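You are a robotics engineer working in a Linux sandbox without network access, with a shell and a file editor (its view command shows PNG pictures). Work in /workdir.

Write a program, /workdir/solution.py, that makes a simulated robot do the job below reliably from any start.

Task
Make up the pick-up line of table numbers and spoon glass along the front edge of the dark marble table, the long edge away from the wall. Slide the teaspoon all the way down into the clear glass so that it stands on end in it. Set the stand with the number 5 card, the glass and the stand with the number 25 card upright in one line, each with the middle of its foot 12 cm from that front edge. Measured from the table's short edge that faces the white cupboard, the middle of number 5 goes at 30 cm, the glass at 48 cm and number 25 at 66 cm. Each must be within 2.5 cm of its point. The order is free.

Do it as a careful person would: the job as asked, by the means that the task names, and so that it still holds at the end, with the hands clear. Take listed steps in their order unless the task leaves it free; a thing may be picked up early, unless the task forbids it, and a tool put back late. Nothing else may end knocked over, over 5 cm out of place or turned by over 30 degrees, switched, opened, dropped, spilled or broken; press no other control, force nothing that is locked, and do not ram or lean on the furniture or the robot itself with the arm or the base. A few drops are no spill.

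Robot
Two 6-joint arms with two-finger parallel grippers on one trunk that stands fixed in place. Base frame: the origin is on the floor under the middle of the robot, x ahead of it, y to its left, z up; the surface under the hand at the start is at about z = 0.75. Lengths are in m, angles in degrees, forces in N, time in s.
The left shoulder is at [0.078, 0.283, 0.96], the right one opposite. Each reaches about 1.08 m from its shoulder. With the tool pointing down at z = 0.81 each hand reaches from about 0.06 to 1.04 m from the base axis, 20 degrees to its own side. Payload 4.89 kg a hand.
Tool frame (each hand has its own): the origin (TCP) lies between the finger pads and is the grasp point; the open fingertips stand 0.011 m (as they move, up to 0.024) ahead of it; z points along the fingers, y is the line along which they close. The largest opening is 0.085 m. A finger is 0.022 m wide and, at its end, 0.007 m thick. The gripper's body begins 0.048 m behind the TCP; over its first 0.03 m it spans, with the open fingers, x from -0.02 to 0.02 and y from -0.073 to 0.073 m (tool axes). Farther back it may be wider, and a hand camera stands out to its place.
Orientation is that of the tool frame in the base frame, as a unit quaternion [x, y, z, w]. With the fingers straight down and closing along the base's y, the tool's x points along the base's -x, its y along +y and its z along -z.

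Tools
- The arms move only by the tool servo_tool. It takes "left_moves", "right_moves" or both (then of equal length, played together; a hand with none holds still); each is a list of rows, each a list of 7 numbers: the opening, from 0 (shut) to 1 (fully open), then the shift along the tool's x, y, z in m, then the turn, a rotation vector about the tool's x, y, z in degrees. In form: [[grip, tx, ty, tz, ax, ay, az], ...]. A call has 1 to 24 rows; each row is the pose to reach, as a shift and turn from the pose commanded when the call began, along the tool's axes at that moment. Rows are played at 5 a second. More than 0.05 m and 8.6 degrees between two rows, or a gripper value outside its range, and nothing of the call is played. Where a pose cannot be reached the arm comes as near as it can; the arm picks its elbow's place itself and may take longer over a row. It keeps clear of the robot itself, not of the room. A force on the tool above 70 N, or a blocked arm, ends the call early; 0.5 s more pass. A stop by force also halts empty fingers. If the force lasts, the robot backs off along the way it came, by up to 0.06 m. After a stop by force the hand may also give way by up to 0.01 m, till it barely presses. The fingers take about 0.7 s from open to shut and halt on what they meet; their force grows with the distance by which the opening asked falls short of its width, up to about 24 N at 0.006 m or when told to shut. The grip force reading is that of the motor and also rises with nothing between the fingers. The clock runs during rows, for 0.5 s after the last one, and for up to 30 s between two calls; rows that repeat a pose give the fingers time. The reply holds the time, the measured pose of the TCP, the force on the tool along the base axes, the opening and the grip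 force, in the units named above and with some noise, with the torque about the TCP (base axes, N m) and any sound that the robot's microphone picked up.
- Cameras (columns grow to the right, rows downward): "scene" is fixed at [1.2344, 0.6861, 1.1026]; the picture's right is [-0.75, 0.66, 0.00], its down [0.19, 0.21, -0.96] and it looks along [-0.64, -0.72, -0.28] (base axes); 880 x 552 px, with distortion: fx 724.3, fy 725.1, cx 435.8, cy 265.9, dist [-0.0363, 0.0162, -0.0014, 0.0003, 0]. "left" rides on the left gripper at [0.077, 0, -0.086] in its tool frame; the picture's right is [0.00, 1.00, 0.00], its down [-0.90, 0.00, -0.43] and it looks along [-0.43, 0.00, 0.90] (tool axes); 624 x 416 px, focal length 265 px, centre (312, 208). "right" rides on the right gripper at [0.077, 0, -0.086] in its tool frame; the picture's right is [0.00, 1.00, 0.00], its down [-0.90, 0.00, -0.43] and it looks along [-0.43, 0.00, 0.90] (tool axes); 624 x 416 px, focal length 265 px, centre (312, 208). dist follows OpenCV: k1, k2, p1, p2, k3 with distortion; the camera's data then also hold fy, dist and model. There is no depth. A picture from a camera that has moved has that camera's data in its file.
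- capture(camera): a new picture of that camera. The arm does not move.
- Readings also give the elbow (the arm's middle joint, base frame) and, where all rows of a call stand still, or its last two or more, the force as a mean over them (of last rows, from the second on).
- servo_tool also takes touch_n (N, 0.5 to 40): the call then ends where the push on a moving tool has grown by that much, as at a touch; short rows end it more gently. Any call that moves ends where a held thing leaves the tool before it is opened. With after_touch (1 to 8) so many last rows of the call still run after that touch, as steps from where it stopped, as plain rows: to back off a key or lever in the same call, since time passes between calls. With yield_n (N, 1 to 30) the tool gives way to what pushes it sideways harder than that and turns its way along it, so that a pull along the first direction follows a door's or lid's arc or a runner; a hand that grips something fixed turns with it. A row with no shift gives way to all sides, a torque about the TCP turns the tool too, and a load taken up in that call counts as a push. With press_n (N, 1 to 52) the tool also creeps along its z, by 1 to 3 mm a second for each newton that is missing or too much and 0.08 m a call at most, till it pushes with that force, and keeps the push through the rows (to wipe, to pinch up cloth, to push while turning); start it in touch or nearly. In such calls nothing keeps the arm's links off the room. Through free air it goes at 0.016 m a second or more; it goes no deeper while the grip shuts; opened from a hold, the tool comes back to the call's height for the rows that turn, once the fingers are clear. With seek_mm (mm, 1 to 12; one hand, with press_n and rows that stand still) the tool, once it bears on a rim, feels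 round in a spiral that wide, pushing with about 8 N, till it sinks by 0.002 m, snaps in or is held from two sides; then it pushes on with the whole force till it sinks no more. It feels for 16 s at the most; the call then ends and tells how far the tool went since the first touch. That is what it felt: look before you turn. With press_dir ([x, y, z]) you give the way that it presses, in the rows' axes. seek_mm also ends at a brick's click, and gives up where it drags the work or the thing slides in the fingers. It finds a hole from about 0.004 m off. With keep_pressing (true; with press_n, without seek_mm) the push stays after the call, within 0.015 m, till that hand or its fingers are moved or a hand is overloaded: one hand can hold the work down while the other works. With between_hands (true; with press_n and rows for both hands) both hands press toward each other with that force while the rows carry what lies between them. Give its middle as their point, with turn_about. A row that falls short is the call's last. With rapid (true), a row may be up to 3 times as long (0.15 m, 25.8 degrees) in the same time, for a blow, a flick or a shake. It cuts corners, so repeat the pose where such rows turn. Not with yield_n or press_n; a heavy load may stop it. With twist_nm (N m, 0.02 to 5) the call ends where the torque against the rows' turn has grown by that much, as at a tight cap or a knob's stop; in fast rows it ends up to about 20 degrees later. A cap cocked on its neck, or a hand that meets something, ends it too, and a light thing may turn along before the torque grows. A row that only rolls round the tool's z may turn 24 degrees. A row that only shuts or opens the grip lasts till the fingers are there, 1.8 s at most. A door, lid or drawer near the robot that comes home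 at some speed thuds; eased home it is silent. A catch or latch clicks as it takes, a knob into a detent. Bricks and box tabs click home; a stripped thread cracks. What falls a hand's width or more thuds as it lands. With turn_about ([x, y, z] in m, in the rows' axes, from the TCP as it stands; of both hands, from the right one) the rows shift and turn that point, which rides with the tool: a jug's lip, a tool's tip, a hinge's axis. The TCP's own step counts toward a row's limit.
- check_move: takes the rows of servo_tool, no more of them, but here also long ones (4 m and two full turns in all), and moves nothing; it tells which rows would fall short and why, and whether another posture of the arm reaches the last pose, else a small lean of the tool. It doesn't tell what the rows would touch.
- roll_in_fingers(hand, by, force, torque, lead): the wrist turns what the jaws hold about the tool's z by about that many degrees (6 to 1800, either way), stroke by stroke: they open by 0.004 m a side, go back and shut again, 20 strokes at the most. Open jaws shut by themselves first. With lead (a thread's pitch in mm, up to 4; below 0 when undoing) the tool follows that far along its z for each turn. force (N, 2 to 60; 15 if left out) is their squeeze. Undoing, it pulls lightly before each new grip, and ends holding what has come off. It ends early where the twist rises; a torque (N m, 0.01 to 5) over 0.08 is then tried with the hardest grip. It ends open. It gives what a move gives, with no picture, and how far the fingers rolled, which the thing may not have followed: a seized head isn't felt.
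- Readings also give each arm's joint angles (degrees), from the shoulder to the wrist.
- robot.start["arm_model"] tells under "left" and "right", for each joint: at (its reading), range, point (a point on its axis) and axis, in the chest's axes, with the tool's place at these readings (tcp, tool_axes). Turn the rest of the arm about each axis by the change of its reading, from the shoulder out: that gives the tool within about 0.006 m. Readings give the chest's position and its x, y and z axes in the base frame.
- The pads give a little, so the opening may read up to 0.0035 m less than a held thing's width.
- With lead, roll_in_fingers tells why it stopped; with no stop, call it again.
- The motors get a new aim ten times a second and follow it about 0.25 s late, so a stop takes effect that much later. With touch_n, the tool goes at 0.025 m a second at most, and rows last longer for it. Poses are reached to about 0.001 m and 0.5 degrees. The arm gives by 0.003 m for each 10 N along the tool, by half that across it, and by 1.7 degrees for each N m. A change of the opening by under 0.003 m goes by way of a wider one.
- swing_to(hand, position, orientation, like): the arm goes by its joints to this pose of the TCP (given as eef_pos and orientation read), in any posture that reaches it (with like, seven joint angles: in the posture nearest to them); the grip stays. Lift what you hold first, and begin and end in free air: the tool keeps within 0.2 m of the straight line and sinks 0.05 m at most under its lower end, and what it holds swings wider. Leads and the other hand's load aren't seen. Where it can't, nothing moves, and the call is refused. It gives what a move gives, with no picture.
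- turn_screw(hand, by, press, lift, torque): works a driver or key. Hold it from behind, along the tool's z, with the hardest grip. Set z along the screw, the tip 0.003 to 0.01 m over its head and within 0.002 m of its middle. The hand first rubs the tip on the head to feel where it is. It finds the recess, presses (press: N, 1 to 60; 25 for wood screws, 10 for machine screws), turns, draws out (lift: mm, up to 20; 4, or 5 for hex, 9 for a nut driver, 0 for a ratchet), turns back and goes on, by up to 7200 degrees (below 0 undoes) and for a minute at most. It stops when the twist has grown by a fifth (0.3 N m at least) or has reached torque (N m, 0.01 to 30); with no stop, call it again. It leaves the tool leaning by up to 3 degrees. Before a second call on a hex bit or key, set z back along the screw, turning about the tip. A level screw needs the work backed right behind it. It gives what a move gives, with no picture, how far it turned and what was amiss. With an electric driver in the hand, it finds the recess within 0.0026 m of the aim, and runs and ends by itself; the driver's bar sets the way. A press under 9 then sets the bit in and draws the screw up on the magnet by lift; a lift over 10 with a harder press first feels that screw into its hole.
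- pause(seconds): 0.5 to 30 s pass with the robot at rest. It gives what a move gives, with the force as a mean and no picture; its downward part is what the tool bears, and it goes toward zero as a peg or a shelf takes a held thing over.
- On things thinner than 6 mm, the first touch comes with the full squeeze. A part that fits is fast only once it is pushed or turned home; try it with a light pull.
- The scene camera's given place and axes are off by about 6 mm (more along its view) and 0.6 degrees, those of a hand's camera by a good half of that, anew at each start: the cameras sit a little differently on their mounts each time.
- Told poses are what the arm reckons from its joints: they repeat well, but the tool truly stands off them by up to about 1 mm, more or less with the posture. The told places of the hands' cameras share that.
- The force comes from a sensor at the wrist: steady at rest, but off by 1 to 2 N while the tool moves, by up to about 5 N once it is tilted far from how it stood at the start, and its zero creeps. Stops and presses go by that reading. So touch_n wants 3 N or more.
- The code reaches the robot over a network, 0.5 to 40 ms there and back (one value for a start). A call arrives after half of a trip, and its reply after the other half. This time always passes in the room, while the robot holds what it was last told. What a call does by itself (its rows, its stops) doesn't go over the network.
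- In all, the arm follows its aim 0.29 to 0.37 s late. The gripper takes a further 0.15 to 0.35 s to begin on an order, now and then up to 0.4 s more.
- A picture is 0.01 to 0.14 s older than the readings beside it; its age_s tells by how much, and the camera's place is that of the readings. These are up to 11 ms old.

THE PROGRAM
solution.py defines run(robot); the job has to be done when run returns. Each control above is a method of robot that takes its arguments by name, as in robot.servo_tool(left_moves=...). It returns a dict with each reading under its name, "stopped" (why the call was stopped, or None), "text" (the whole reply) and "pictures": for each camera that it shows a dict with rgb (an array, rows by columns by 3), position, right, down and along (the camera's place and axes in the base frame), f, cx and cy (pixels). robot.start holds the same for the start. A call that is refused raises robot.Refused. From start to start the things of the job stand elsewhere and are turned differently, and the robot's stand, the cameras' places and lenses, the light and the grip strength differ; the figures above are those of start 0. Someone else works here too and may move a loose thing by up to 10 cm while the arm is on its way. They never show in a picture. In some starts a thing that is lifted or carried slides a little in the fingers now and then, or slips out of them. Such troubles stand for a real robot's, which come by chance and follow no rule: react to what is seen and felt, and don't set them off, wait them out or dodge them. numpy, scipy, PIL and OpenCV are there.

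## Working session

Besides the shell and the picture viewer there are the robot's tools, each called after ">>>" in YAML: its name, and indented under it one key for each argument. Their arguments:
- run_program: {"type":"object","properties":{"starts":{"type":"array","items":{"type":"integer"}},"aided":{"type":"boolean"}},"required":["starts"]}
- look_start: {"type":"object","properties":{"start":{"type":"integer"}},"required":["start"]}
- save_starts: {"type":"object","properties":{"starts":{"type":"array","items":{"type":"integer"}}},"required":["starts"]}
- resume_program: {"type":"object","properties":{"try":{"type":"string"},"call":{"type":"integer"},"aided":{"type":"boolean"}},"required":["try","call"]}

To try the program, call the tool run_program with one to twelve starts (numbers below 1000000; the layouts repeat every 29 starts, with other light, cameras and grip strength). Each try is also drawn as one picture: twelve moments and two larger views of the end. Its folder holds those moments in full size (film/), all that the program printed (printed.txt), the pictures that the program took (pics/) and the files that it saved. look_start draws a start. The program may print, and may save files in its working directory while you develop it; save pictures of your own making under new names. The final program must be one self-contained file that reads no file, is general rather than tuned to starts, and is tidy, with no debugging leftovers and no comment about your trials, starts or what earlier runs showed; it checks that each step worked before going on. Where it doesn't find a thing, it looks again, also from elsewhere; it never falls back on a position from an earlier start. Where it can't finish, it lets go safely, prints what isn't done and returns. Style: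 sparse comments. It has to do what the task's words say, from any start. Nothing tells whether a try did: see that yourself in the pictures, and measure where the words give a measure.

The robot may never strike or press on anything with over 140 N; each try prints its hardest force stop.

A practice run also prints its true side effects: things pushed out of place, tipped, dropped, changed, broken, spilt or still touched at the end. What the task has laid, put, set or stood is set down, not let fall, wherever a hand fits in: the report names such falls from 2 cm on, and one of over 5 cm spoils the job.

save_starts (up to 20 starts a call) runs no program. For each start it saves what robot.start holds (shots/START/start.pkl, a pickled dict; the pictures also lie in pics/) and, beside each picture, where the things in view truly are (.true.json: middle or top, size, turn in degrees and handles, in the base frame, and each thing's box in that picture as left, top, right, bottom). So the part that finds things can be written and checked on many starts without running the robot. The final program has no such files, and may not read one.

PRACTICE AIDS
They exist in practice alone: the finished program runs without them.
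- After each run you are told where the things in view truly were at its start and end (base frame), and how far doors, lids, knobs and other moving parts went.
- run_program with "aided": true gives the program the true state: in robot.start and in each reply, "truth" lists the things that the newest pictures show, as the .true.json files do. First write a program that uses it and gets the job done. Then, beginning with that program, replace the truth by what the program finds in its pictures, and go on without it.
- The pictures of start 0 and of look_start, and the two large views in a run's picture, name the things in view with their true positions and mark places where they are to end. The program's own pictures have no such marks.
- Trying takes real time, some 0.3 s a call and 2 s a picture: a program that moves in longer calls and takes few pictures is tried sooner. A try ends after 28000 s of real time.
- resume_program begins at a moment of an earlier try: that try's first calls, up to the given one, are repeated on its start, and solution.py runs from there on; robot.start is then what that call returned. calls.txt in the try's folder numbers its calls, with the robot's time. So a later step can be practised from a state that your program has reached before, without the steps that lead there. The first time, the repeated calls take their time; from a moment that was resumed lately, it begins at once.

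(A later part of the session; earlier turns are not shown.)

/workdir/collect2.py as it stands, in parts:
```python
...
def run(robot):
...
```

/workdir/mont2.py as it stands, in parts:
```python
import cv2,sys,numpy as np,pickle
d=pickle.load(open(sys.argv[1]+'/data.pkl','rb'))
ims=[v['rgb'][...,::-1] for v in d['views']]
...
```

>>> run_program:
  starts: [29,4,7,10,12,15,20,25,27,46]
  aided: true

```text
start 29: the program ran to its end; ended at 16 s after 19 calls; force stops 0; side effects: none; picture: runs/005_start29/film.png
truly, at the start (base frame, m): teaspoon middle [0.728, -0.017, 0.757], turned -119.0 degrees; glass top [0.989, 0.191, 0.762], turned -61.0 degrees; tumbler middle [0.989, 0.191, 0.796], turned -61.0 degrees; dark marble table top [0.951, 0.124, 0.75], turned -90.0 degrees; table number middle [0.633, 0.168, 0.855], turned -158.0 degrees; table number middle [0.721, -0.309, 0.855], turned -180.0 degrees; open paper napkin middle [0.99, -0.33, 0.751], its own corners [[0.893, -0.218, 0.75], [0.878, -0.427, 0.75], [1.087, -0.442, 0.75], [1.102, -0.233, 0.75]], 100% lying open; standing paper napkin middle [0.999, -0.09, 0.84], its own corners [[0.998, -0.058, 0.79], [1.003, -0.122, 0.79], [1.005, -0.132, 0.888], [0.992, -0.049, 0.888]], 8% lying open
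truly, at the end (base frame, m): teaspoon middle [0.728, -0.017, 0.757], turned -119.0 degrees; glass top [0.989, 0.191, 0.762], turned -61.0 degrees; tumbler middle [0.989, 0.191, 0.796], turned -61.0 degrees; dark marble table top [0.951, 0.124, 0.75], turned -90.0 degrees; table number middle [0.633, 0.168, 0.855], turned -158.0 degrees; table number middle [0.721, -0.309, 0.855], turned -180.0 degrees; open paper napkin middle [0.99, -0.33, 0.751], its own corners [[0.893, -0.218, 0.75], [0.878, -0.427, 0.75], [1.087, -0.442, 0.75], [1.102, -0.233, 0.75]], 100% lying open; standing paper napkin middle [0.999, -0.09, 0.84], its own corners [[0.998, -0.058, 0.79], [1.003, -0.122, 0.79], [1.005, -0.132, 0.888], [0.992, -0.049, 0.888]], 8% lying open; full napkin box middle [1.0, -0.09, 0.785], turned -82.0 degrees; boxed napkin stack middle [1.0, -0.09, 0.772]; full napkin box base middle [1.0, -0.09, 0.757], turned -82.0 degrees
short clock: 10.4
left_eef_pos: [0.8299, 0.5219, 1.0702]
left_orientation: [0.499, 0.866, 0.001, 0.0]
left_ft_force: [-0.1, 0.0, -0.2]
left_moment: [-0.05, -0.04, -0.02]
left_opening: 0.085
left_grasp_force: 0.0
left_joint angles: [-17.5, 40.0, 0.0, 46.1, 86.2, 90.0, -77.4]
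left_elbow: [0.323, 0.495, 1.2851]
right_eef_pos: [0.8071, -0.0228, 1.0699]
right_orientation: [0.378, 0.926, 0.001, -0.006]
right_ft_force: [0.3, 0.1, 0.2]
right_moment: [-0.01, 0.05, 0.01]
right_opening: 0.085
right_grasp_force: 0.1
right_joint angles: [18.7, 63.8, 0.0, 1.3, 64.7, 89.5, 63.2]
right_elbow: [0.419, -0.2911, 1.1481]
right hand out of reach, approached as far as the arm can: row 9 (row 9: joint 3 at its end (1 is at the shoulder); short by 0.014 m and 6.0 degrees)
left joints allow a turn about the tool's z of: [90.0, -250.0]
right joints allow a turn about the tool's z of: [110.0, -230.0]
chest position: [0.0001, -0.0001, 0.9601]
chest axes: [[1.0, 0.0, 0.0], [0.0, 1.0, 0.0], [0.0, 0.0, 1.0]]

start 4: the program ran to its end; ended at 16 s after 19 calls; force stops 0; side effects: none; picture: runs/005_start4/film.png
truly, at the start (base frame, m): teaspoon middle [0.616, -0.012, 0.757], turned 84.0 degrees; glass top [0.789, -0.002, 0.762], turned 1.0 degrees; tumbler middle [0.789, -0.002, 0.796], turned 1.0 degrees; dark marble table top [0.901, 0.074, 0.75], turned -90.0 degrees; table number middle [0.809, 0.435, 0.855], turned 50.0 degrees; table number middle [0.769, -0.429, 0.855], turned 65.0 degrees
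truly, at the end (base frame, m): teaspoon middle [0.616, -0.012, 0.757], turned 84.0 degrees; glass top [0.789, -0.002, 0.762], turned 1.0 degrees; tumbler middle [0.789, -0.002, 0.796], turned 1.0 degrees; dark marble table top [0.901, 0.074, 0.75], turned -90.0 degrees; table number middle [0.809, 0.435, 0.855], turned 50.0 degrees; table number middle [0.769, -0.429, 0.855], turned 65.0 degrees; open paper napkin middle [0.94, -0.38, 0.751], its own corners [[0.843, -0.268, 0.75], [0.828, -0.477, 0.75], [1.037, -0.492, 0.75], [1.052, -0.283, 0.75]], 100% lying open; standing paper napkin middle [0.949, -0.14, 0.84], its own corners [[0.948, -0.108, 0.79], [0.953, -0.172, 0.79], [0.955, -0.182, 0.888], [0.942, -0.099, 0.888]], 8% lying open; full napkin box middle [0.95, -0.14, 0.785], turned -82.0 degrees; boxed napkin stack middle [0.95, -0.14, 0.772]; full napkin box base middle [0.95, -0.14, 0.757], turned -82.0 degrees; spray bottle middle [1.19, -0.46, 0.885], turned 110.0 degrees

start 7: the program ran to its end; ended at 15 s after 19 calls; force stops 0; side effects: none; picture: runs/005_start7/film.png
truly, at the start (base frame, m): teaspoon middle [0.641, -0.038, 0.757], turned -54.0 degrees; glass top [0.842, -0.057, 0.762], turned -77.0 degrees; tumbler middle [0.842, -0.057, 0.796], turned -77.0 degrees; dark marble table top [0.901, 0.024, 0.75], turned -90.0 degrees; table number middle [0.649, 0.334, 0.855], turned -121.0 degrees; table number middle [0.78, -0.465, 0.855], turned 156.0 degrees; standing paper napkin middle [0.949, -0.19, 0.84], its own corners [[0.948, -0.158, 0.79], [0.953, -0.222, 0.79], [0.955, -0.232, 0.888], [0.942, -0.149, 0.888]], 8% lying open; full napkin box middle [0.95, -0.19, 0.785], turned -82.0 degrees;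 boxed napkin stack middle [0.95, -0.19, 0.772]; full napkin box base middle [0.95, -0.19, 0.757], turned -82.0 degrees; open paper napkin middle [0.94, -0.43, 0.751], its own corners [[0.843, -0.318, 0.75], [0.828, -0.527, 0.75], [1.037, -0.542, 0.75], [1.052, -0.333, 0.75]], 100% lying open
truly, at the end (base frame, m): teaspoon middle [0.641, -0.038, 0.757], turned -54.0 degrees; glass top [0.842, -0.057, 0.762], turned -77.0 degrees; tumbler middle [0.842, -0.057, 0.796], turned -77.0 degrees; dark marble table top [0.901, 0.024, 0.75], turned -90.0 degrees; table number middle [0.649, 0.334, 0.855], turned -121.0 degrees; table number middle [0.78, -0.465, 0.855], turned 156.0 degrees; open paper napkin middle [0.94, -0.43, 0.751], its own corners [[0.843, -0.318, 0.75], [0.828, -0.527, 0.75], [1.037, -0.542, 0.75], [1.052, -0.333, 0.75]], 100% lying open; standing paper napkin middle [0.949, -0.19, 0.84], its own corners [[0.948, -0.158, 0.79], [0.953, -0.222, 0.79], [0.955, -0.232, 0.888], [0.942, -0.149, 0.888]], 8% lying open; full napkin box middle [0.95, -0.19, 0.785], turned -82.0 degrees; boxed napkin stack middle [0.95, -0.19, 0.772]; full napkin box base middle [0.95, -0.19, 0.757], turned -82.0 degrees; spray bottle middle [1.19, -0.51, 0.885], turned 110.0 degrees

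start 10: the program ran to its end; ended at 15 s after 19 calls; force stops 0; side effects: none; picture: runs/005_start10/film.png
truly, at the start (base frame, m): teaspoon middle [0.725, 0.176, 0.757], turned -159.0 degrees; glass top [0.982, 0.309, 0.762], turned 159.0 degrees; tumbler middle [0.982, 0.309, 0.796], turned 159.0 degrees; dark marble table top [0.951, 0.124, 0.75], turned -90.0 degrees; table number middle [0.725, 0.471, 0.855], turned 95.0 degrees; table number middle [0.715, -0.335, 0.855], turned -122.0 degrees; standing paper napkin middle [0.999, -0.09, 0.84], its own corners [[0.998, -0.058, 0.79], [1.003, -0.122, 0.79], [1.005, -0.132, 0.888], [0.992, -0.049, 0.888]], 8% lying open; full napkin box middle [1.0, -0.09, 0.785], turned -82.0 degrees; boxed napkin stack middle [1.0, -0.09, 0.772]
truly, at the end (base frame, m): teaspoon middle [0.725, 0.176, 0.757], turned -159.0 degrees; glass top [0.982, 0.309, 0.762], turned 159.0 degrees; tumbler middle [0.982, 0.309, 0.796], turned 159.0 degrees; dark marble table top [0.951, 0.124, 0.75], turned -90.0 degrees; table number middle [0.725, 0.471, 0.855], turned 95.0 degrees; table number middle [0.715, -0.335, 0.855], turned -122.0 degrees; open paper napkin middle [0.99, -0.33, 0.751], its own corners [[0.893, -0.218, 0.75], [0.878, -0.427, 0.75], [1.087, -0.442, 0.75], [1.102, -0.233, 0.75]], 100% lying open; standing paper napkin middle [0.999, -0.09, 0.84], its own corners [[0.998, -0.058, 0.79], [1.003, -0.122, 0.79], [1.005, -0.132, 0.888], [0.992, -0.049, 0.888]], 8% lying open; full napkin box middle [1.0, -0.09, 0.785], turned -82.0 degrees; boxed napkin stack middle [1.0, -0.09, 0.772]; full napkin box base middle [1.0, -0.09, 0.757], turned -82.0 degrees
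short clock: 10.1
left_eef_pos: [0.8302, 0.5222, 1.0705]
left_orientation: [0.502, 0.865, -0.001, 0.0]
left_ft_force: [-0.2, 0.1, 0.4]
left_moment: [-0.01, -0.02, 0.0]
left_opening: 0.0853
left_grasp_force: 0.0
left_joint angles: [-17.5, 40.2, 0.0, 45.7, 85.8, 89.9, -77.7]
left_elbow: [0.324, 0.496, 1.284]
right_eef_pos: [0.8067, -0.0227, 1.0699]
right_orientation: [0.379, 0.925, 0.001, -0.005]
right_ft_force: [0.0, -0.3, 0.0]
right_moment: [0.05, -0.02, 0.01]
right_opening: 0.0853
right_grasp_force: 0.1
right_joint angles: [18.7, 62.4, 0.0, 4.1, 66.3, 89.5, 63.3]
right_elbow: [0.415, -0.2919, 1.1572]
right hand out of reach, approached as far as the arm can: row 9 (row 9: joint 3 at its end (1 is at the shoulder); short by 0.014 m and 6.0 degrees)
left joints allow a turn about the tool's z of: [90.0, -250.0]
right joints allow a turn about the tool's z of: [110.0, -230.0]
chest position: [-0.0001, -0.0003, 0.96]
chest axes: [[1.0, 0.0, 0.0001], [0.0, 1.0, 0.0], [-0.0001, 0.0, 1.0]]

start 12: the program ran to its end; ended at 17 s after 19 calls; force stops 0; side effects: none; picture: runs/005_start12/film.png
truly, at the start (base frame, m): teaspoon middle [0.83, 0.168, 0.757], turned -48.0 degrees; tumbler middle [0.998, 0.204, 0.796], turned -108.0 degrees; dark marble table top [0.951, 0.024, 0.75], turned -90.0 degrees; table number middle [0.824, 0.516, 0.855], turned -57.0 degrees; table number middle [0.766, -0.224, 0.855], turned -62.0 degrees
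truly, at the end (base frame, m): teaspoon middle [0.83, 0.168, 0.757], turned -48.0 degrees; glass top [0.998, 0.204, 0.762], turned -108.0 degrees; tumbler middle [0.998, 0.204, 0.796], turned -108.0 degrees; dark marble table top [0.951, 0.024, 0.75], turned -90.0 degrees; table number middle [0.824, 0.516, 0.855], turned -57.0 degrees; table number middle [0.766, -0.224, 0.855], turned -62.0 degrees; open paper napkin middle [0.99, -0.43, 0.751], its own corners [[0.893, -0.318, 0.75], [0.878, -0.527, 0.75], [1.087, -0.542, 0.75], [1.102, -0.333, 0.75]], 100% lying open; standing paper napkin middle [0.999, -0.19, 0.84], its own corners [[0.998, -0.158, 0.79], [1.003, -0.222, 0.79], [1.005, -0.232, 0.888], [0.992, -0.149, 0.888]], 8% lying open; full napkin box middle [1.0, -0.19, 0.785], turned -82.0 degrees; boxed napkin stack middle [1.0, -0.19, 0.772]; full napkin box base middle [1.0, -0.19, 0.757], turned -82.0 degrees

start 15: the program ran to its end; ended at 18 s after 19 calls; force stops 0; side effects: none; picture: runs/005_start15/film.png
truly, at the start (base frame, m): teaspoon middle [0.949, 0.287, 0.757], turned -99.0 degrees; glass top [0.745, -0.138, 0.762], turned 76.0 degrees; tumbler middle [0.745, -0.138, 0.796], turned 76.0 degrees; dark marble table top [0.901, 0.074, 0.75], turned -90.0 degrees; table number middle [0.735, 0.326, 0.855], turned -13.0 degrees; table number middle [0.708, -0.348, 0.855], turned -80.0 degrees; standing paper napkin middle [0.949, -0.14, 0.84], its own corners [[0.948, -0.108, 0.79], [0.953, -0.172, 0.79], [0.955, -0.182, 0.888], [0.942, -0.099, 0.888]], 8% lying open; full napkin box middle [0.95, -0.14, 0.785], turned -82.0 degrees; full napkin box base middle [0.95, -0.14, 0.757], turned -82.0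 degrees; open paper napkin middle [0.94, -0.38, 0.751], its own corners [[0.843, -0.268, 0.75], [0.828, -0.477, 0.75], [1.037, -0.492, 0.75], [1.052, -0.283, 0.75]], 100% lying open
truly, at the end (base frame, m): teaspoon middle [0.949, 0.287, 0.757], turned -99.0 degrees; glass top [0.745, -0.138, 0.762], turned 76.0 degrees; tumbler middle [0.745, -0.138, 0.796], turned 76.0 degrees; dark marble table top [0.901, 0.074, 0.75], turned -90.0 degrees; table number middle [0.735, 0.326, 0.855], turned -13.0 degrees; table number middle [0.708, -0.348, 0.855], turned -80.0 degrees; open paper napkin middle [0.94, -0.38, 0.751], its own corners [[0.843, -0.268, 0.75], [0.828, -0.477, 0.75], [1.037, -0.492, 0.75], [1.052, -0.283, 0.75]], 100% lying open; standing paper napkin middle [0.949, -0.14, 0.84], its own corners [[0.948, -0.108, 0.79], [0.953, -0.172, 0.79], [0.955, -0.182, 0.888], [0.942, -0.099, 0.888]], 8% lying open; full napkin box middle [0.95, -0.14, 0.785], turned -82.0 degrees; boxed napkin stack middle [0.95, -0.14, 0.772]; full napkin box base middle [0.95, -0.14, 0.757], turned -82.0 degrees; spray bottle middle [1.19, -0.46, 0.885], turned 110.0 degrees

start 20: the program ran to its end; ended at 15 s after 19 calls; force stops 0; side effects: none; picture: runs/005_start20/film.png
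truly, at the start (base frame, m): teaspoon middle [0.837, 0.241, 0.757], turned -154.0 degrees; glass top [0.913, 0.013, 0.762], turned 104.0 degrees; tumbler middle [0.913, 0.013, 0.796], turned 104.0 degrees; dark marble table top [0.851, 0.024, 0.75], turned -90.0 degrees; table number middle [0.849, 0.348, 0.855], turned -168.0 degrees; table number middle [0.662, -0.352, 0.855], turned -3.0 degrees; standing paper napkin middle [0.899, -0.19, 0.84], its own corners [[0.898, -0.158, 0.79], [0.903, -0.222, 0.79], [0.905, -0.232, 0.888], [0.892, -0.149, 0.888]], 8% lying open
truly, at the end (base frame, m): teaspoon middle [0.837, 0.241, 0.757], turned -154.0 degrees; glass top [0.913, 0.013, 0.762], turned 104.0 degrees; tumbler middle [0.913, 0.013, 0.796], turned 104.0 degrees; dark marble table top [0.851, 0.024, 0.75], turned -90.0 degrees; table number middle [0.849, 0.348, 0.855], turned -168.0 degrees; table number middle [0.662, -0.352, 0.855], turned -3.0 degrees; open paper napkin middle [0.89, -0.43, 0.751], its own corners [[0.793, -0.318, 0.75], [0.778, -0.527, 0.75], [0.987, -0.542, 0.75], [1.002, -0.333, 0.75]], 100% lying open; standing paper napkin middle [0.899, -0.19, 0.84], its own corners [[0.898, -0.158, 0.79], [0.903, -0.222, 0.79], [0.905, -0.232, 0.888], [0.892, -0.149, 0.888]], 8% lying open; full napkin box middle [0.9, -0.19, 0.785], turned -82.0 degrees; boxed napkin stack middle [0.9, -0.19, 0.772]; full napkin box base middle [0.9, -0.19, 0.757], turned -82.0 degrees; spray bottle middle [1.14, -0.51, 0.885], turned 110.0 degrees

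start 25: the program ran to its end; ended at 16 s after 19 calls; force stops 0; side effects: none; picture: runs/005_start25/film.png
truly, at the start (base frame, m): teaspoon middle [0.418, -0.058, 0.757], turned 105.0 degrees; glass top [0.834, -0.129, 0.762], turned 98.0 degrees; tumbler middle [0.834, -0.129, 0.796], turned 98.0 degrees; dark marble table top [0.651, 0.024, 0.75], turned -90.0 degrees; table number middle [0.47, 0.469, 0.855], turned -146.0 degrees; table number middle [0.482, -0.385, 0.855], turned -38.0 degrees; standing paper napkin middle [0.699, -0.19, 0.84], its own corners [[0.698, -0.158, 0.79], [0.703, -0.222, 0.79], [0.705, -0.232, 0.888], [0.692, -0.148, 0.888]], 8% lying open; open paper napkin middle [0.69, -0.43, 0.751], its own corners [[0.593, -0.318, 0.75], [0.578, -0.527, 0.75], [0.787, -0.542, 0.75], [0.802, -0.333, 0.75]], 100% lying open; full napkin box middle [0.7, -0.19, 0.785], turned -82.0 degrees; boxed napkin stack middle [0.7, -0.19, 0.772]; napkin box middle [0.836, 0.357, 0.78], turned -95.0 degrees; full napkin box base middle [0.7, -0.19, 0.757], turned -82.0 degrees; sponge middle [0.91, -0.36, 0.766]; spray bottle middle [0.94, -0.51, 0.885], turned 110.0 degrees; pepper shaker middle [0.93, -0.22, 0.794], turned -90.0 degrees; salt shaker middle [0.92, -0.15, 0.794], turned -90.0 degrees
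truly, at the end (base frame, m): teaspoon middle [0.418, -0.058, 0.757], turned 105.0 degrees; glass top [0.834, -0.129, 0.762], turned 98.0 degrees; tumbler middle [0.834, -0.129, 0.796], turned 98.0 degrees; dark marble table top [0.651, 0.024, 0.75], turned -90.0 degrees; table number middle [0.47, 0.469, 0.855], turned -146.0 degrees; table number middle [0.482, -0.385, 0.855], turned -38.0 degrees; open paper napkin middle [0.69, -0.43, 0.751], its own corners [[0.593, -0.318, 0.75], [0.578, -0.527, 0.75], [0.787, -0.542, 0.75], [0.802, -0.333, 0.75]], 100% lying open; standing paper napkin middle [0.699, -0.19, 0.84], its own corners [[0.698, -0.158, 0.79], [0.703, -0.222, 0.79], [0.705, -0.232, 0.888], [0.692, -0.148, 0.888]], 8% lying open; full napkin box middle [0.7, -0.19, 0.785], turned -82.0 degrees; boxed napkin stack middle [0.7, -0.19, 0.772]; full napkin box base middle [0.7, -0.19, 0.757], turned -82.0 degrees; spray bottle middle [0.94, -0.51, 0.885], turned 110.0 degrees
truly, parts that move: spray bottle trigger turns from 0 (shut) to 20 (open) degrees: -0 at the start, -0 to -0 on the way, -0 at the end

start 27: the program ran to its end; ended at 16 s after 19 calls; force stops 0; side effects: none; picture: runs/005_start27/film.png
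truly, at the start (base frame, m): teaspoon middle [0.792, 0.295, 0.757], turned -40.0 degrees; glass top [0.807, -0.036, 0.762], turned -35.0 degrees; tumbler middle [0.807, -0.036, 0.796], turned -35.0 degrees; dark marble table top [0.851, 0.024, 0.75], turned -90.0 degrees; table number middle [0.699, 0.1, 0.855], turned -112.0 degrees; table number middle [0.636, -0.439, 0.855], turned -97.0 degrees; standing paper napkin middle [0.899, -0.19, 0.84], its own corners [[0.898, -0.158, 0.79], [0.903, -0.222, 0.79], [0.905, -0.232, 0.888], [0.892, -0.149, 0.888]], 8% lying open; full napkin box middle [0.9, -0.19, 0.785], turned -82.0 degrees; boxed napkin stack middle [0.9, -0.19, 0.772]; open paper napkin middle [0.89, -0.43, 0.751], its own corners [[0.793, -0.318, 0.75], [0.778, -0.527, 0.75], [0.987, -0.542, 0.75], [1.002, -0.333, 0.75]], 100% lying open; full napkin box base middle [0.9, -0.19, 0.757], turned -82.0 degrees
truly, at the end (base frame, m): teaspoon middle [0.792, 0.295, 0.757], turned -40.0 degrees; glass top [0.807, -0.036, 0.762], turned -35.0 degrees; tumbler middle [0.807, -0.036, 0.796], turned -35.0 degrees; dark marble table top [0.851, 0.024, 0.75], turned -90.0 degrees; table number middle [0.699, 0.1, 0.855], turned -112.0 degrees; table number middle [0.636, -0.439, 0.855], turned -97.0 degrees; open paper napkin middle [0.89, -0.43, 0.751], its own corners [[0.793, -0.318, 0.75], [0.778, -0.527, 0.75], [0.987, -0.542, 0.75], [1.002, -0.333, 0.75]], 100% lying open; standing paper napkin middle [0.899, -0.19, 0.84], its own corners [[0.898, -0.158, 0.79], [0.903, -0.222, 0.79], [0.905, -0.232, 0.888], [0.892, -0.149, 0.888]], 8% lying open; full napkin box middle [0.9, -0.19, 0.785], turned -82.0 degrees; spray bottle trigger middle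 [1.152, -0.545, 0.975], turned to -0.0 degrees (shut 0.0, open 20.0); boxed napkin stack middle [0.9, -0.19, 0.772]; full napkin box base middle [0.9, -0.19, 0.757], turned -82.0 degrees; spray bottle middle [1.14, -0.51, 0.885], turned 110.0 degrees
truly, parts that move: spray bottle trigger turns from 0 (shut) to 20 (open) degrees: -0 at the start, -0 to -0 on the way, -0 at the end

start 46: the program ran to its end; ended at 15 s after 19 calls; force stops 0; side effects: none; picture: runs/005_start46/film.png
truly, at the start (base frame, m): teaspoon middle [0.576, 0.205, 0.757], turned -90.0 degrees; glass top [0.673, 0.021, 0.762], turned 106.0 degrees; tumbler middle [0.673, 0.021, 0.796], turned 106.0 degrees; dark marble table top [0.901, 0.074, 0.75], turned -90.0 degrees; table number middle [0.66, 0.304, 0.855], turned -79.0 degrees; table number middle [0.767, -0.29, 0.855], turned -14.0 degrees; standing paper napkin middle [0.949, -0.14, 0.84], its own corners [[0.948, -0.108, 0.79], [0.953, -0.172, 0.79], [0.955, -0.182, 0.888], [0.942, -0.099, 0.888]], 8% lying open
truly, at the end (base frame, m): teaspoon middle [0.576, 0.205, 0.757], turned -90.0 degrees; glass top [0.673, 0.021, 0.762], turned 106.0 degrees; tumbler middle [0.673, 0.021, 0.796], turned 106.0 degrees; dark marble table top [0.901, 0.074, 0.75], turned -90.0 degrees; table number middle [0.66, 0.304, 0.855], turned -79.0 degrees; table number middle [0.767, -0.29, 0.855], turned -14.0 degrees; open paper napkin middle [0.94, -0.38, 0.751], its own corners [[0.843, -0.268, 0.75], [0.828, -0.477, 0.75], [1.037, -0.492, 0.75], [1.052, -0.283, 0.75]], 100% lying open; standing paper napkin middle [0.949, -0.14, 0.84], its own corners [[0.948, -0.108, 0.79], [0.953, -0.172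, 0.79], [0.955, -0.182, 0.888], [0.942, -0.099, 0.888]], 8% lying open; full napkin box middle [0.95, -0.14, 0.785], turned -82.0 degrees; boxed napkin stack middle [0.95, -0.14, 0.772]; full napkin box base middle [0.95, -0.14, 0.757], turned -82.0 degrees; spray bottle middle [1.19, -0.46, 0.885], turned 110.0 degrees
```

```bash
cd /workdir; mkdir -p parts; cat > parts/a_head.py <<'E'
"""Line up table number 5, the spoon glass and table number 25 along the table's front edge."""
import heapq
import itertools

import cv2
import numpy as np
from scipy import ndimage
from scipy.optimize import least_squares
from scipy.spatial.transform import Rotation

HANDS = ("right", "left")
SIDE = {"right": -1.0, "left": 1.0}
TABLE_Z = 0.75
TABLE_DEPTH, TABLE_LENGTH = 0.70, 1.20
LINE_DEPTH = 0.12
LINE_PLACES = {"5": 0.30, "glass": 0.48, "25": 0.66}

FOOT_R, FOOT_Z = 0.0352, TABLE_Z + 0.003
CARD_HALF, CARD_LOW, CARD_TOP = 0.035, TABLE_Z + 0.138, TABLE_Z + 0.21
RIM_R, RIM_Z, GLASS_FLOOR = 0.038, TABLE_Z + 0.091, TABLE_Z + 0.012
SPOON_HALF, SPOON_Z = 0.07, TABLE_Z + 0.008


def unit(angle):
    return np.array([np.cos(angle), np.sin(angle)])


def wrap(angle):
    return (angle + np.pi) % (2 * np.pi) - np.pi


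def at_height(xy, z):
    xy = np.asarray(xy, float)
    return np.concatenate([xy[..., :2], np.broadcast_to(z, xy.shape[:-1])[..., None]], -1)
E
cat > parts/b_view.py <<'E'


# ---------------------------------------------------------------- pictures

def blur(image, sigma):
    return cv2.GaussianBlur(image, (0, 0), sigma)


def blur_within(image, valid, sigma):
    weight = valid.astype(np.float32)
    return blur(image * weight, sigma) / np.maximum(blur(weight, sigma), 1e-3)


def clear_of_fingers(shape):
    half = [(0, 365), (25, 338), (60, 318), (105, 312), (140, 292), (160, 266), (198, 238), (222, 234),
            (234, 245), (234, 292), (212, 340), (212, 377), (245, 364)]
    rows, cols = shape
    outline = [(0, rows)] + half + [(cols - x, y) for x, y in half[::-1]] + [(cols, rows)]
    mask = np.ones(shape, np.float32)
    cv2.fillPoly(mask, [np.array(outline)], 0.0)
    return mask


class Grid:
    """Square cells on a level plane; rows run along the base's x, columns along its y."""

    def __init__(self, low, high, step):
        self.low, self.step = np.array(low, float), step
        self.shape = tuple(np.ceil((np.array(high) - self.low) / step).astype(int) + 1)
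        self.xy = self.low + step * np.stack(np.indices(self.shape), -1)

    @classmethod
    def around(cls, xy, reach, step):
        return cls(np.asarray(xy)[:2] - reach, np.asarray(xy)[:2] + reach, step)

    def cell(self, xy):
        return (np.asarray(xy)[..., :2] - self.low) / self.step


class View:
    """One picture of a hand camera; `mount` is that camera's shared (shift, turn) correction."""

    def __init__(self, hand, picture, mount):
        self.hand, self.mount = hand, mount
        self.rgb = np.log(np.asarray(picture["rgb"], np.float32) + 8)
        self.light = self.rgb.mean(2)
        self.told_at = np.array(picture["position"], float)
        self.told_axes = Rotation.from_matrix(np.array([picture[k] for k in ("right", "down", "along")]).T).as_matrix()
        self.f, self.centre = picture["f"], np.array([picture["cx"], picture["cy"]]) - 0.5
        self.mask = clear_of_fingers(self.light.shape)

    def pose(self, mount=None):
        mount = self.mount if mount is None else mount
        return self.told_at + self.told_axes @ mount[:3], self.told_axes @ Rotation.from_rotvec(mount[3:]).as_matrix()

    def project(self, points):
        at, axes = self.pose()
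        local = (points - at) @ axes
        pixels = self.f * local[..., :2] / np.maximum(local[..., 2:], 1e-3) + self.centre
        return np.clip(pixels, -1e4, 1e4)

    def on_plane(self, pixels, z, mount=None):
        at, axes = self.pose(mount)
        rays = at_height((pixels - self.centre) / self.f, 1.0) @ axes.T
        return (at + rays * ((z - at[2]) / rays[..., 2:]))[..., :2]

    def sample(self, points, image=None):
        """Image values at a 2-d array of points, and which of them the camera sees."""
        pixels = self.project(points).astype(np.float32)
        image = self.light if image is None else image
        values = cv2.remap(image, pixels, None, cv2.INTER_LINEAR, borderMode=cv2.BORDER_REPLICATE)
        return values, cv2.remap(self.mask, pixels, None, cv2.INTER_LINEAR) > 0.99

    def flat(self, grid, z, image=None):
        return self.sample(at_height(grid.xy, z), image)

    def pixel_size(self, points):
        at, axes = self.pose()
        offset = points - at
        return np.abs(offset @ axes[:, 2]) / self.f * np.sqrt(np.linalg.norm(offset, axis=-1) / np.abs(offset[..., 2]))


class Table:
    """The front corner by the cupboard, with u running into the table and v along its front edge."""

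    def __init__(self, corner, angle):
        self.corner, self.angle = np.array(corner, float), angle
        self.axes = np.array([unit(angle), unit(angle + np.pi / 2)])

    def xy(self, u, v):
        return self.corner + np.stack(np.broadcast_arrays(u, v), -1) @ self.axes

    def uv(self, xy):
        return (np.asarray(xy)[..., :2] - self.corner) @ self.axes.T

    def covers(self, xy, margin=0.0):
        uv = self.uv(xy)
        return np.all((uv > margin) & (uv < np.array([TABLE_DEPTH, TABLE_LENGTH]) - margin), -1)

    def grid(self, step, margin=0.0):
        corners = self.xy(np.array([0, 0, 1, 1]) * TABLE_DEPTH, np.array([0, 1, 0, 1]) * TABLE_LENGTH)
        return Grid(corners.min(0) - margin, corners.max(0) + margin, step)


def edge_strength(views, origin, angle, across, along, width):
    """How much darker it gets along `angle`, for each offset in `across` and each place in `along`."""
    points = origin + across[:, None, None] * unit(angle) + along[None, :, None] * unit(angle + np.pi / 2)
    n = max(1, int(round(width / (across[1] - across[0]))))
    kernel = np.r_[np.ones(n), 0, -np.ones(n)][:, None].astype(np.float32) / n
    total, count = 0.0, 0.0
    for view in views:
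        light, seen = view.sample(at_height(points, TABLE_Z))
        seen = ndimage.minimum_filter1d(seen, 2 * n + 1, axis=0, mode="constant")
        total = total + np.clip(cv2.filter2D(light, -1, kernel), -0.2, 0.9) * seen
        count = count + seen
    return total / np.maximum(count, 1)


def fit_edge(views, origin, angle, along):
    """Offset and turn of the light-to-dark edge that runs near a given line."""
    across = np.arange(-0.026, 0.0261, 0.001)
    strength = ndimage.uniform_filter1d(edge_strength(views, origin, angle, across, along, 0.003), 3, axis=1)
    good = strength.max(0) > 0.15
    if good.sum() < 0.4 * len(along):
        return None
    offsets, places = across[strength.argmax(0)][good], along[good]
    fit = least_squares(lambda p: p[0] + p[1] * places - offsets, [np.median(offsets), 0.0], loss="cauchy", f_scale=0.001)
    if np.mean(np.abs(fit.fun) < 0.003) < 0.6:
        return None
    return fit.x[0], -np.arctan(fit.x[1])


def find_table(views):
    across, along = np.arange(0.15, 0.9, 0.003), np.arange(-0.6, 0.6, 0.01)
    best = (0.0,)
    for angle in np.radians(np.arange(-15, 15.1, 0.75)):
        score = np.minimum(edge_strength(views, np.zeros(2), angle, across, along, 0.009), 0.4).mean(1)
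        best = max(best, (score.max(), angle, across[score.argmax()]))
    if best[0] < 0.12:
        return None
    angle, on_edge = best[1], best[2] * unit(best[1])
    across = np.arange(-0.95, 0.1, 0.003)
    side = edge_strength(views, on_edge, angle + np.pi / 2, across, -np.arange(0.008, 0.12, 0.004), 0.009)
    front = np.minimum(edge_strength(views, on_edge, angle, np.arange(-7, 8) * 0.003, across, 0.009)[5:10].max(0), 0.4)
    begins = np.convolve(front, np.r_[np.ones(30), 0, -np.ones(30)] / 30, "same")
    score = np.minimum(side, 0.4).mean(1) + 0.5 * begins
    if score.max() < 0.2:
        return None
    return Table(on_edge + across[score.argmax()] * unit(angle + np.pi / 2), angle)


def refine_table(views, table):
    # Only from above the top does its outline hide the frame beneath it.
    views = [v for v in views if np.all(table.uv(v.told_at) > 0.005)]
    if not views:
        return None
    front = fit_edge(views, table.corner, table.angle, np.arange(0.03, 0.95, 0.005))
    if front is None:
        return None
    table = Table(table.xy(front[0], 0.0), table.angle + front[1])
    side = fit_edge(views, table.corner, table.angle + np.pi / 2, -np.arange(0.01, 0.22, 0.003))
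    if side is None:
        return None
    return Table(table.xy(0.0, side[0] + np.tan(side[1]) * LINE_DEPTH), table.angle)


def calibrate(views, table, mounts):
    """Correct the cameras' mounts so that the marble's pattern falls on the same place in all views."""
    grid, half, search = table.grid(0.0015), 16, 9
    on_table = table.covers(grid.xy, 0.004)
    maps = []
    for view in views:
        light, seen = view.flat(grid, TABLE_Z)
        seen &= on_table & (view.pixel_size(at_height(grid.xy, TABLE_Z)) < 0.0026)
        if seen.any():
            seen &= ~ndimage.maximum_filter(np.abs(blur(light, 3) - np.median(light[seen])) > 0.45, 7)
        pattern = blur_within(light, seen, 1.2) - blur_within(light, seen, 5)
        maps.append((pattern, ndimage.minimum_filter(seen, 2 * (half + search // 2) + 1, mode="constant")))
    pairs = []
    for a, b in itertools.combinations(range(len(views)), 2):
        both = maps[a][1] & maps[b][1]
        edge = half + search
        cells = np.argwhere(both[edge:-edge:30, edge:-edge:30]) * 30 + edge
        found = []
        for i, j in cells:
            match = cv2.matchTemplate(maps[b][0][i - edge:i + edge + 1, j - edge:j + edge + 1],
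                                      maps[a][0][i - half:i + half + 1, j - half:j + half + 1], cv2.TM_CCOEFF_NORMED)
            peak = np.unravel_index(match.argmax(), match.shape)
            if match[peak] > 0.7 and 0 < min(peak) and max(peak) < 2 * search:
                found.append((grid.xy[i, j], grid.xy[i, j] + (fine_peak(match, peak) - search) * grid.step))
        if found:
            found = at_height(np.array(found), TABLE_Z)
            pairs.append((views[a], views[a].project(found[:, 0]), views[b], views[b].project(found[:, 1])))
    if sum(len(p[1]) for p in pairs) < 40:
        return False
    spread = np.tile([0.0025] * 3 + [0.005] * 3, 2)

    def misfit(x):
        trial = dict(zip(HANDS, (x * spread).reshape(2, 6)))
        gaps = [(a.on_plane(pa, TABLE_Z, trial[a.hand]) - b.on_plane(pb, TABLE_Z, trial[b.hand])).ravel()
                for a, pa, b, pb in pairs]
        return np.concatenate([np.concatenate(gaps) / 0.0006, x])

    fit = least_squares(misfit, np.concatenate([mounts[h] for h in HANDS]) / spread, loss="soft_l1")
    for hand, mount in zip(HANDS, (fit.x * spread).reshape(2, 6)):
        mounts[hand][:] = mount
    return True


def fine_peak(score, peak):
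    cell = np.array(peak, float)
    for axis, step in enumerate(np.eye(2, dtype=int)):
        if 0 < peak[axis] < score.shape[axis] - 1:
            before, here, after = (score[tuple(np.array(peak) + k * step)] for k in (-1, 0, 1))
            cell[axis] += np.clip(0.5 * (before - after) / min(before - 2 * here + after, -1e-9), -0.5, 0.5)
    return cell
E
cat > dev.py <<'E'
import pickle,glob,numpy as np,cv2,json,time,sys
for f in sorted(glob.glob('/workdir/parts/*.py')): exec(compile(open(f).read(),f,'exec'))
def load(run):
    d=pickle.load(open(run+'/data.pkl','rb'))
    th={}
    for src in [d['start']['truth']]+[v['truth'] for v in d['views']]:
        for t in src:
            c=t.get('centre',t.get('top'))
            n=t['name']
            if n=='table number': n+='R' if c[1]<0 else 'L'
            th[n]=t
    d['truth']=th
    d['mounts']={h:np.zeros(6) for h in HANDS}
    d['V']=[View(v['hand'],v,d['mounts'][v['hand']]) for v in d['views']]
    return d
key=lambda s:int(s.split('start')[1])
RUNS4=sorted(glob.glob('/workdir/runs/004_*'),key=key)
RUNS5=sorted(glob.glob('/workdir/runs/005_*'),key=key)
def prep(run):
    import os
    d=load(run)
    c=run.replace('/runs/','/cache/')+'.pkl'
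    if os.path.exists(c):
        m,co,an=pickle.load(open(c,'rb'))
        for h in HANDS: d['mounts'][h][:]=m[h]
        d['table']=Table(co,an)
    else:
        t=find_table(d['V'][:2]); calibrate(d['V'],t,d['mounts']); t=refine_table(d['V'],t); d['table']=t
        os.makedirs('/workdir/cache',exist_ok=True); pickle.dump((d['mounts'],t.corner,t.angle),open(c,'wb'))
    return d
np.set_printoptions(precision=1,suppress=True,linewidth=200)
E
cat > t1.py <<'E'
from dev import *
for r in RUNS5+RUNS4:
    d=load(r); T=np.array(d['truth']['dark marble table']['top'][:2])-[0.351,0.602]
    t0=time.time(); t=find_table(d['V'][:2]); t1=time.time()
    if t is None: print(r,'none'); continue
    a=refine_table(d['V'],t)
    ok=calibrate(d['V'],t,d['mounts']); t2=time.time()
    b=refine_table(d['V'],t)
    print(r[-11:],(t.corner-T)*1e3,(a.corner-T)*1e3,(b.corner-T)*1e3,'%.2f'%np.degrees(b.angle),ok,*[np.r_[m[:3]*1e3,np.degrees(m[3:])] for m in d['mounts'].values()],'%.1f %.1f'%(t1-t0,t2-t1))
E
python3 t1.py
```

```text
/005_start4 [-4. -5.] [-1.3 -0.5] [ 0.1 -2.7] 0.09 True [ 2.6 -3.2  0.7 -0.2 -0.2 -0.6] [-2.5 -5.3 -0.1 -0.  -0.2 -0.1] 0.3 3.5Traceback (most recent call last):
  File "/workdir/t1.py", line 9, in <module>
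    print(r[-11:],(t.corner-T)*1e3,(a.corner-T)*1e3,(b.corner-T)*1e3,'%.2f'%np.degrees(b.angle),ok,*[np.r_[m[:3]*1e3,np.degrees(m[3:])] for m in d['mounts'].values()],'%.1f %.1f'%(t1-t0,t2-t1))
                                    ^^^^^^^^
AttributeError: 'NoneType' object has no attribute 'corner'
```

```bash
cd /workdir; cat > t2.py <<'E'
from dev import *
d=load(RUNS5[1]); t=find_table(d['V'][:2]); print(t.corner*1e3,t.angle)
calibrate(d['V'],t,d['mounts'])
g=t.grid(0.0015,0.06)
st=[]
for v in d['V']:
    l,s=v.flat(g,TABLE_Z); l=l-np.median(l[s&t.covers(g.xy)]); l[~s]=np.nan; st.append(l)
m=np.nanmedian(st,0)
im=np.clip(np.nan_to_num(m)*110+110,0,255).astype(np.uint8)
cv2.imwrite('m1.png',cv2.resize(im,None,fx=1.7,fy=1.7))
views=[v for v in d['V'] if np.all(t.uv(v.told_at) > 0.005)]
across = np.arange(-0.026, 0.0261, 0.001)
s=edge_strength(views,t.corner,t.angle,across,np.arange(0.03,0.95,0.02),0.003); print(across[s.argmax(0)]*1e3)
s=edge_strength(views,t.corner,t.angle+np.pi/2,across,-np.arange(0.01,0.22,0.006),0.003); print(across[s.argmax(0)]*1e3, s.max(0))
E
python3 t2.py 2>&1 | grep -v Warn
```

```text
  m=np.nanmedian(st,0)
[ 543. -587.] 0.0
[ 7.  7.  7.  7.  7.  7.  7.  7.  7.  7.  7.  7.  7.  7.  7.  7.  7.  7.  7.  7.  7.  7.  8.  8.  8.  8.  8.  8.  8.  8.  8.  8.  8.  8.  8.  8.  8.  8. 11.  8.  8.  8.  8.  8.  8.  8.]
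[7. 7. 7. 7. 7. 7. 7. 7. 7. 7. 7. 7. 7. 7. 7. 7. 7. 7. 7. 7. 7. 7. 7. 6. 7. 7. 7. 7. 7. 7. 7. 7. 7. 7. 7.] [0.8 0.6 0.7 0.7 0.6 0.7 0.7 0.5 0.6 0.5 0.6 0.6 0.6 0.7 0.7 0.6 0.5 0.5 0.6 0.6 0.7 0.5 0.6 0.4 0.6 0.6 0.7 0.6 0.8 0.8 0.7 0.7 0.7 0.6 0.4]
```

View /workdir/m1.png

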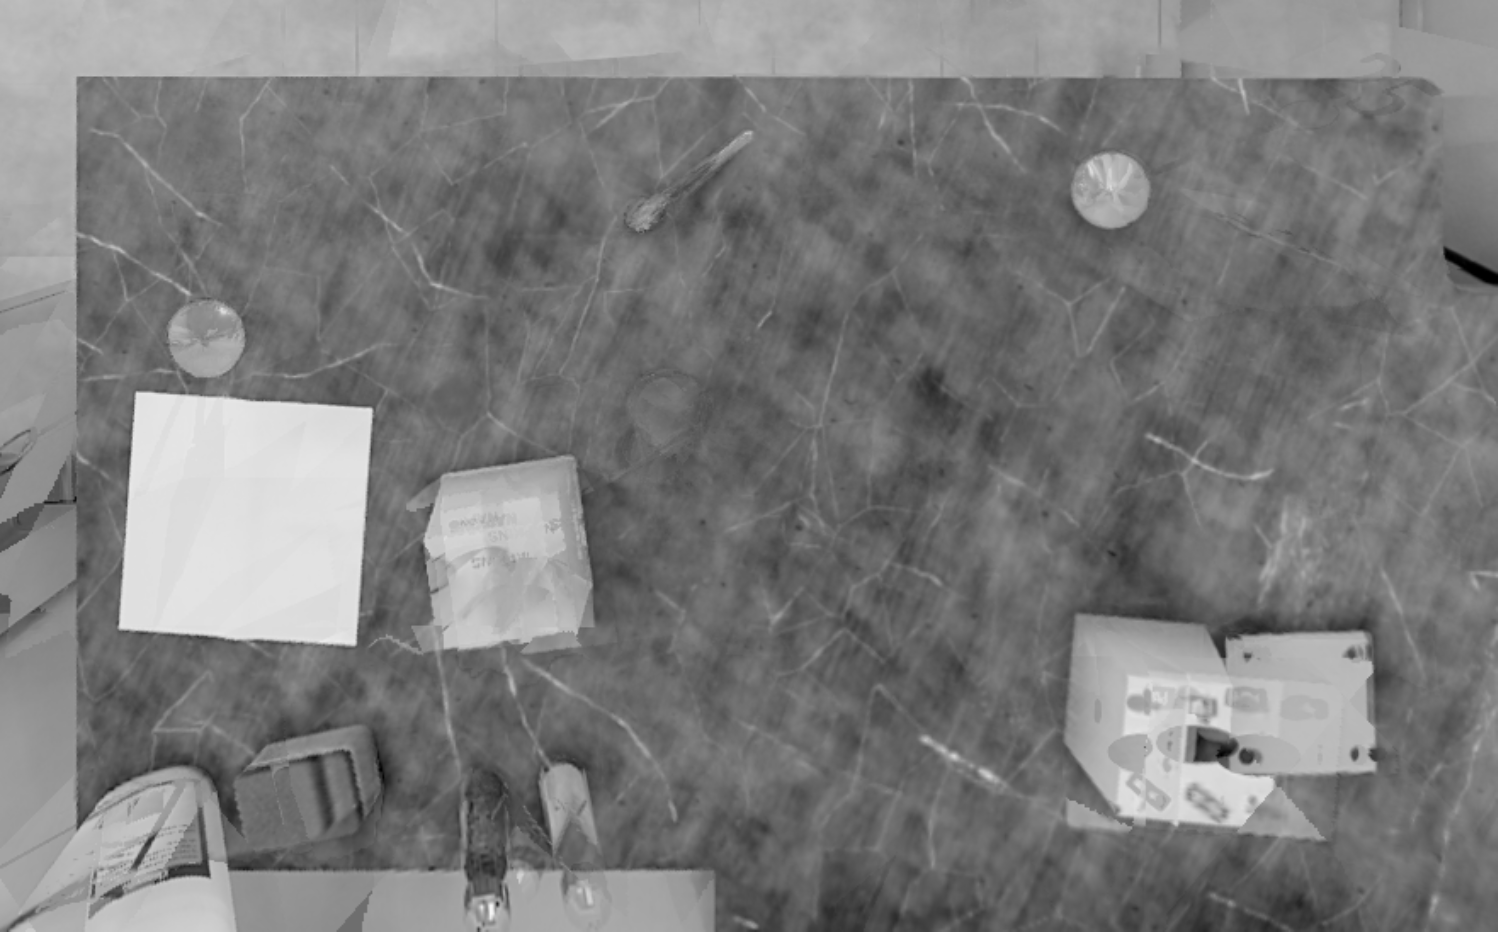

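```bash
cd /workdir; sed -i 's/(a.corner-T)\*1e3,//' t1.py; python3 t1.py
```

```text
/005_start4 [-4. -5.] [ 0.1 -2.7] 0.09 True [ 2.6 -3.2  0.7 -0.2 -0.2 -0.6] [-2.5 -5.3 -0.1 -0.  -0.2 -0.1] 0.2 2.1
/005_start7 [-7. -9.] [-0.3 -2. ] -0.09 True [-2.8 -0.6 11.1  0.4  0.2  0.1] [-2.  -1.  -3.3 -0.3  0.   0.2] 0.2 2.1
005_start10 [-12.2  -2.7] [-0.4 -1.2] -0.03 True [ 1.   0.8  5.3 -0.2  0.3  0.2] [ 1.7 -1.6 -2.9 -0.1  0.   0.1] 0.2 1.8
005_start12 [-6.  0.] [-1.  0.] -0.00 True [ 2.7  1.3 -0.9 -0.1 -0.4 -0.2] [-2.4  3.7 -1.6  0.   0.1  0. ] 0.1 1.4
005_start15 [-19.9  -3. ] [-1.5 -1.2] -0.02 True [ 4.8 -4.4  1.9 -0.1 -0.3  0.1] [ 1.3  1.2 -7.5  0.1 -0.3 -0.3] 0.2 1.3
005_start20 [-2. -3.] [ 0.3 -3. ] 0.08 True [ 0.6  1.4  1.7 -0.3 -0.1 -0.4] [ 1.2 -3.1 -6.3 -0.5  0.3 -0. ] 0.1 1.5
005_start25 [3. 3.] [0.9 0. ] -0.01 True [-1.6  0.3 -2.1  0.2  0.  -0.1] [-3.2 -0.1  5.4  0.5 -0.1  0.2] 0.1 1.6
005_start27 [-2.  3.] [ 0.  -1.9] 0.00 True [-3.3  2.9 -1.5 -0.3 -0.2  0.1] [ 5.6  3.1 -0.1  0.2 -0.  -0.3] 0.2 2.0
005_start29 [-6. -4.] [ 1.3 -3.1] 0.07 True [ 1.9  2.2 -5.7  0.2  0.1 -0.2] [-2.9  2.   6.8  0.2  0.1 -0.1] 0.2 1.9
005_start46 [-7. -2.] [ 1.  -0.8] 0.00 True [-1.6 -0.4 -3.2 -0.1  0.4 -0.4] [ 4.2  3.4  7.7  0.1  0.1 -0.1] 0.2 1.9
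/004_start0 [-3. -1.] [ 0.7 -1. ] 0.02 True [-0.6 -3.6  4.5 -0.2 -0.1 -0. ] [ 1.6  0.7  0.3  0.2 -0.1  0.3] 0.2 1.5
/004_start1 [-4.  2.] [ 0.2 -2.1] -0.06 True [-2.9  2.4 -9.   0.  -0.   0.2] [ 0.3 -1.3  0.1  0.3 -0.   0. ] 0.2 1.5
/004_start2 [ 3.3 -2.1] [ 1.  -1.2] -0.06 True [-1.1  2.2 -1.4  0.4  0.4  0.1] [ 0.4  2.7 -4.9 -0.2 -0.  -0.4] 0.2 1.5
/004_start3 [-4. -3.] [-2.  -1.1] -0.00 True [ 2.4 -1.7 -2.   0.2  0.  -0.3] [-1.2 -1.3 -2.9  0.1 -0.  -0.2] 0.2 1.5
/004_start8 [-7. -2.] [ 1.  -2.8] 0.00 True [-1.2  1.4  4.6 -0.3 -0.2  0.2] [ 3.9  0.5  1.2 -0.3  0.2  0.5] 0.2 1.3
004_start12 [-6.  0.] [-0.7  0. ] 0.03 True [ 2.8  1.1 -0.6 -0.1 -0.4 -0.3] [-2.7  3.2 -1.5 -0.   0.1  0. ] 0.2 1.5
004_start16 [ 1. -3.] [ 1. -1.] 0.00 True [ 0.3  1.   4.   0.3 -0.2  0.1] [ 1.6  1.   0.4  0.3  0.1 -0.1] 0.2 1.4
004_start17 [-4.  1.] [-0.3 -1. ] 0.06 True [-0.8 -2.9  2.4 -0.3 -0.4 -0. ] [ 0.6 -1.4 -0.1  0.3  0.3  0.4] 0.2 1.3
004_start21 [-7.  2.] [6.  7.6] -0.00 True [ 5.   4.2 -1.2 -0.6 -0.1  0.4] [ 5.9  4.6 -4.8 -0.1  0.2 -0.1] 0.2 1.4
004_start24 [-6. -5.] [ 0.1 -1. ] 0.02 True [ 1.  -3.5  4.4 -0.2  0.1  0.3] [-3.   0.  -3.2 -0.1  0.2  0.3] 0.2 1.4
004_start25 [3. 3.] [-1.  1.] -0.00 True [ 0.1 -0.9 -3.2  0.3  0.  -0.1] [-1.2 -1.1  4.8  0.6 -0.1  0.2] 0.2 1.5
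004_start26 [ 1. -4.] [ 0.9 -1.9] 0.08 True [ 3.5  0.6  1.6 -0.1 -0.1 -0. ] [-1.5 -2.4 -1.5 -0.   0.2  0.1] 0.2 1.3
```

```bash
cd /workdir; cat > t3.py <<'E'
from dev import *
D=[prep(r) for r in RUNS5+RUNS4 if 'start21' not in r]
a=np.arange(-0.085,0.085,0.00025); b=np.arange(-0.025,0.025,0.00025)
out=[]
for z in (0.753,0.758,0.762):
    acc=[];accg=[]
    for d in D:
        t=d['truth']['teaspoon']; e=unit(np.radians(t['yaw'])); n=unit(np.radians(t['yaw']+90))
        P=at_height(np.array(t['centre'][:2])+a[None,:,None]*e+b[:,None,None]*n,z)
        for v in d['V'][2:]:
            l,s=v.sample(P)
            if s.all() and v.pixel_size(P[100,300])<0.0019:
                acc.append(l-np.median(l)); 
                gy,gx=np.gradient(blur(l,2)); m=np.hypot(gx,gy); accg.append(m/(m+0.01))
    im=np.clip(np.mean(acc,0)*170+90,0,255).astype(np.uint8); g=np.clip(np.mean(accg,0)*300,0,255).astype(np.uint8)
    for I in (im,g):
        I[-6:,20::40]=255; I[20::40,:6]=255
    out.append(np.hstack([im,g])); print(len(acc))
cv2.imwrite('m1.png',np.vstack(out))
E
python3 t3.py
```

```text
55
55
55
```

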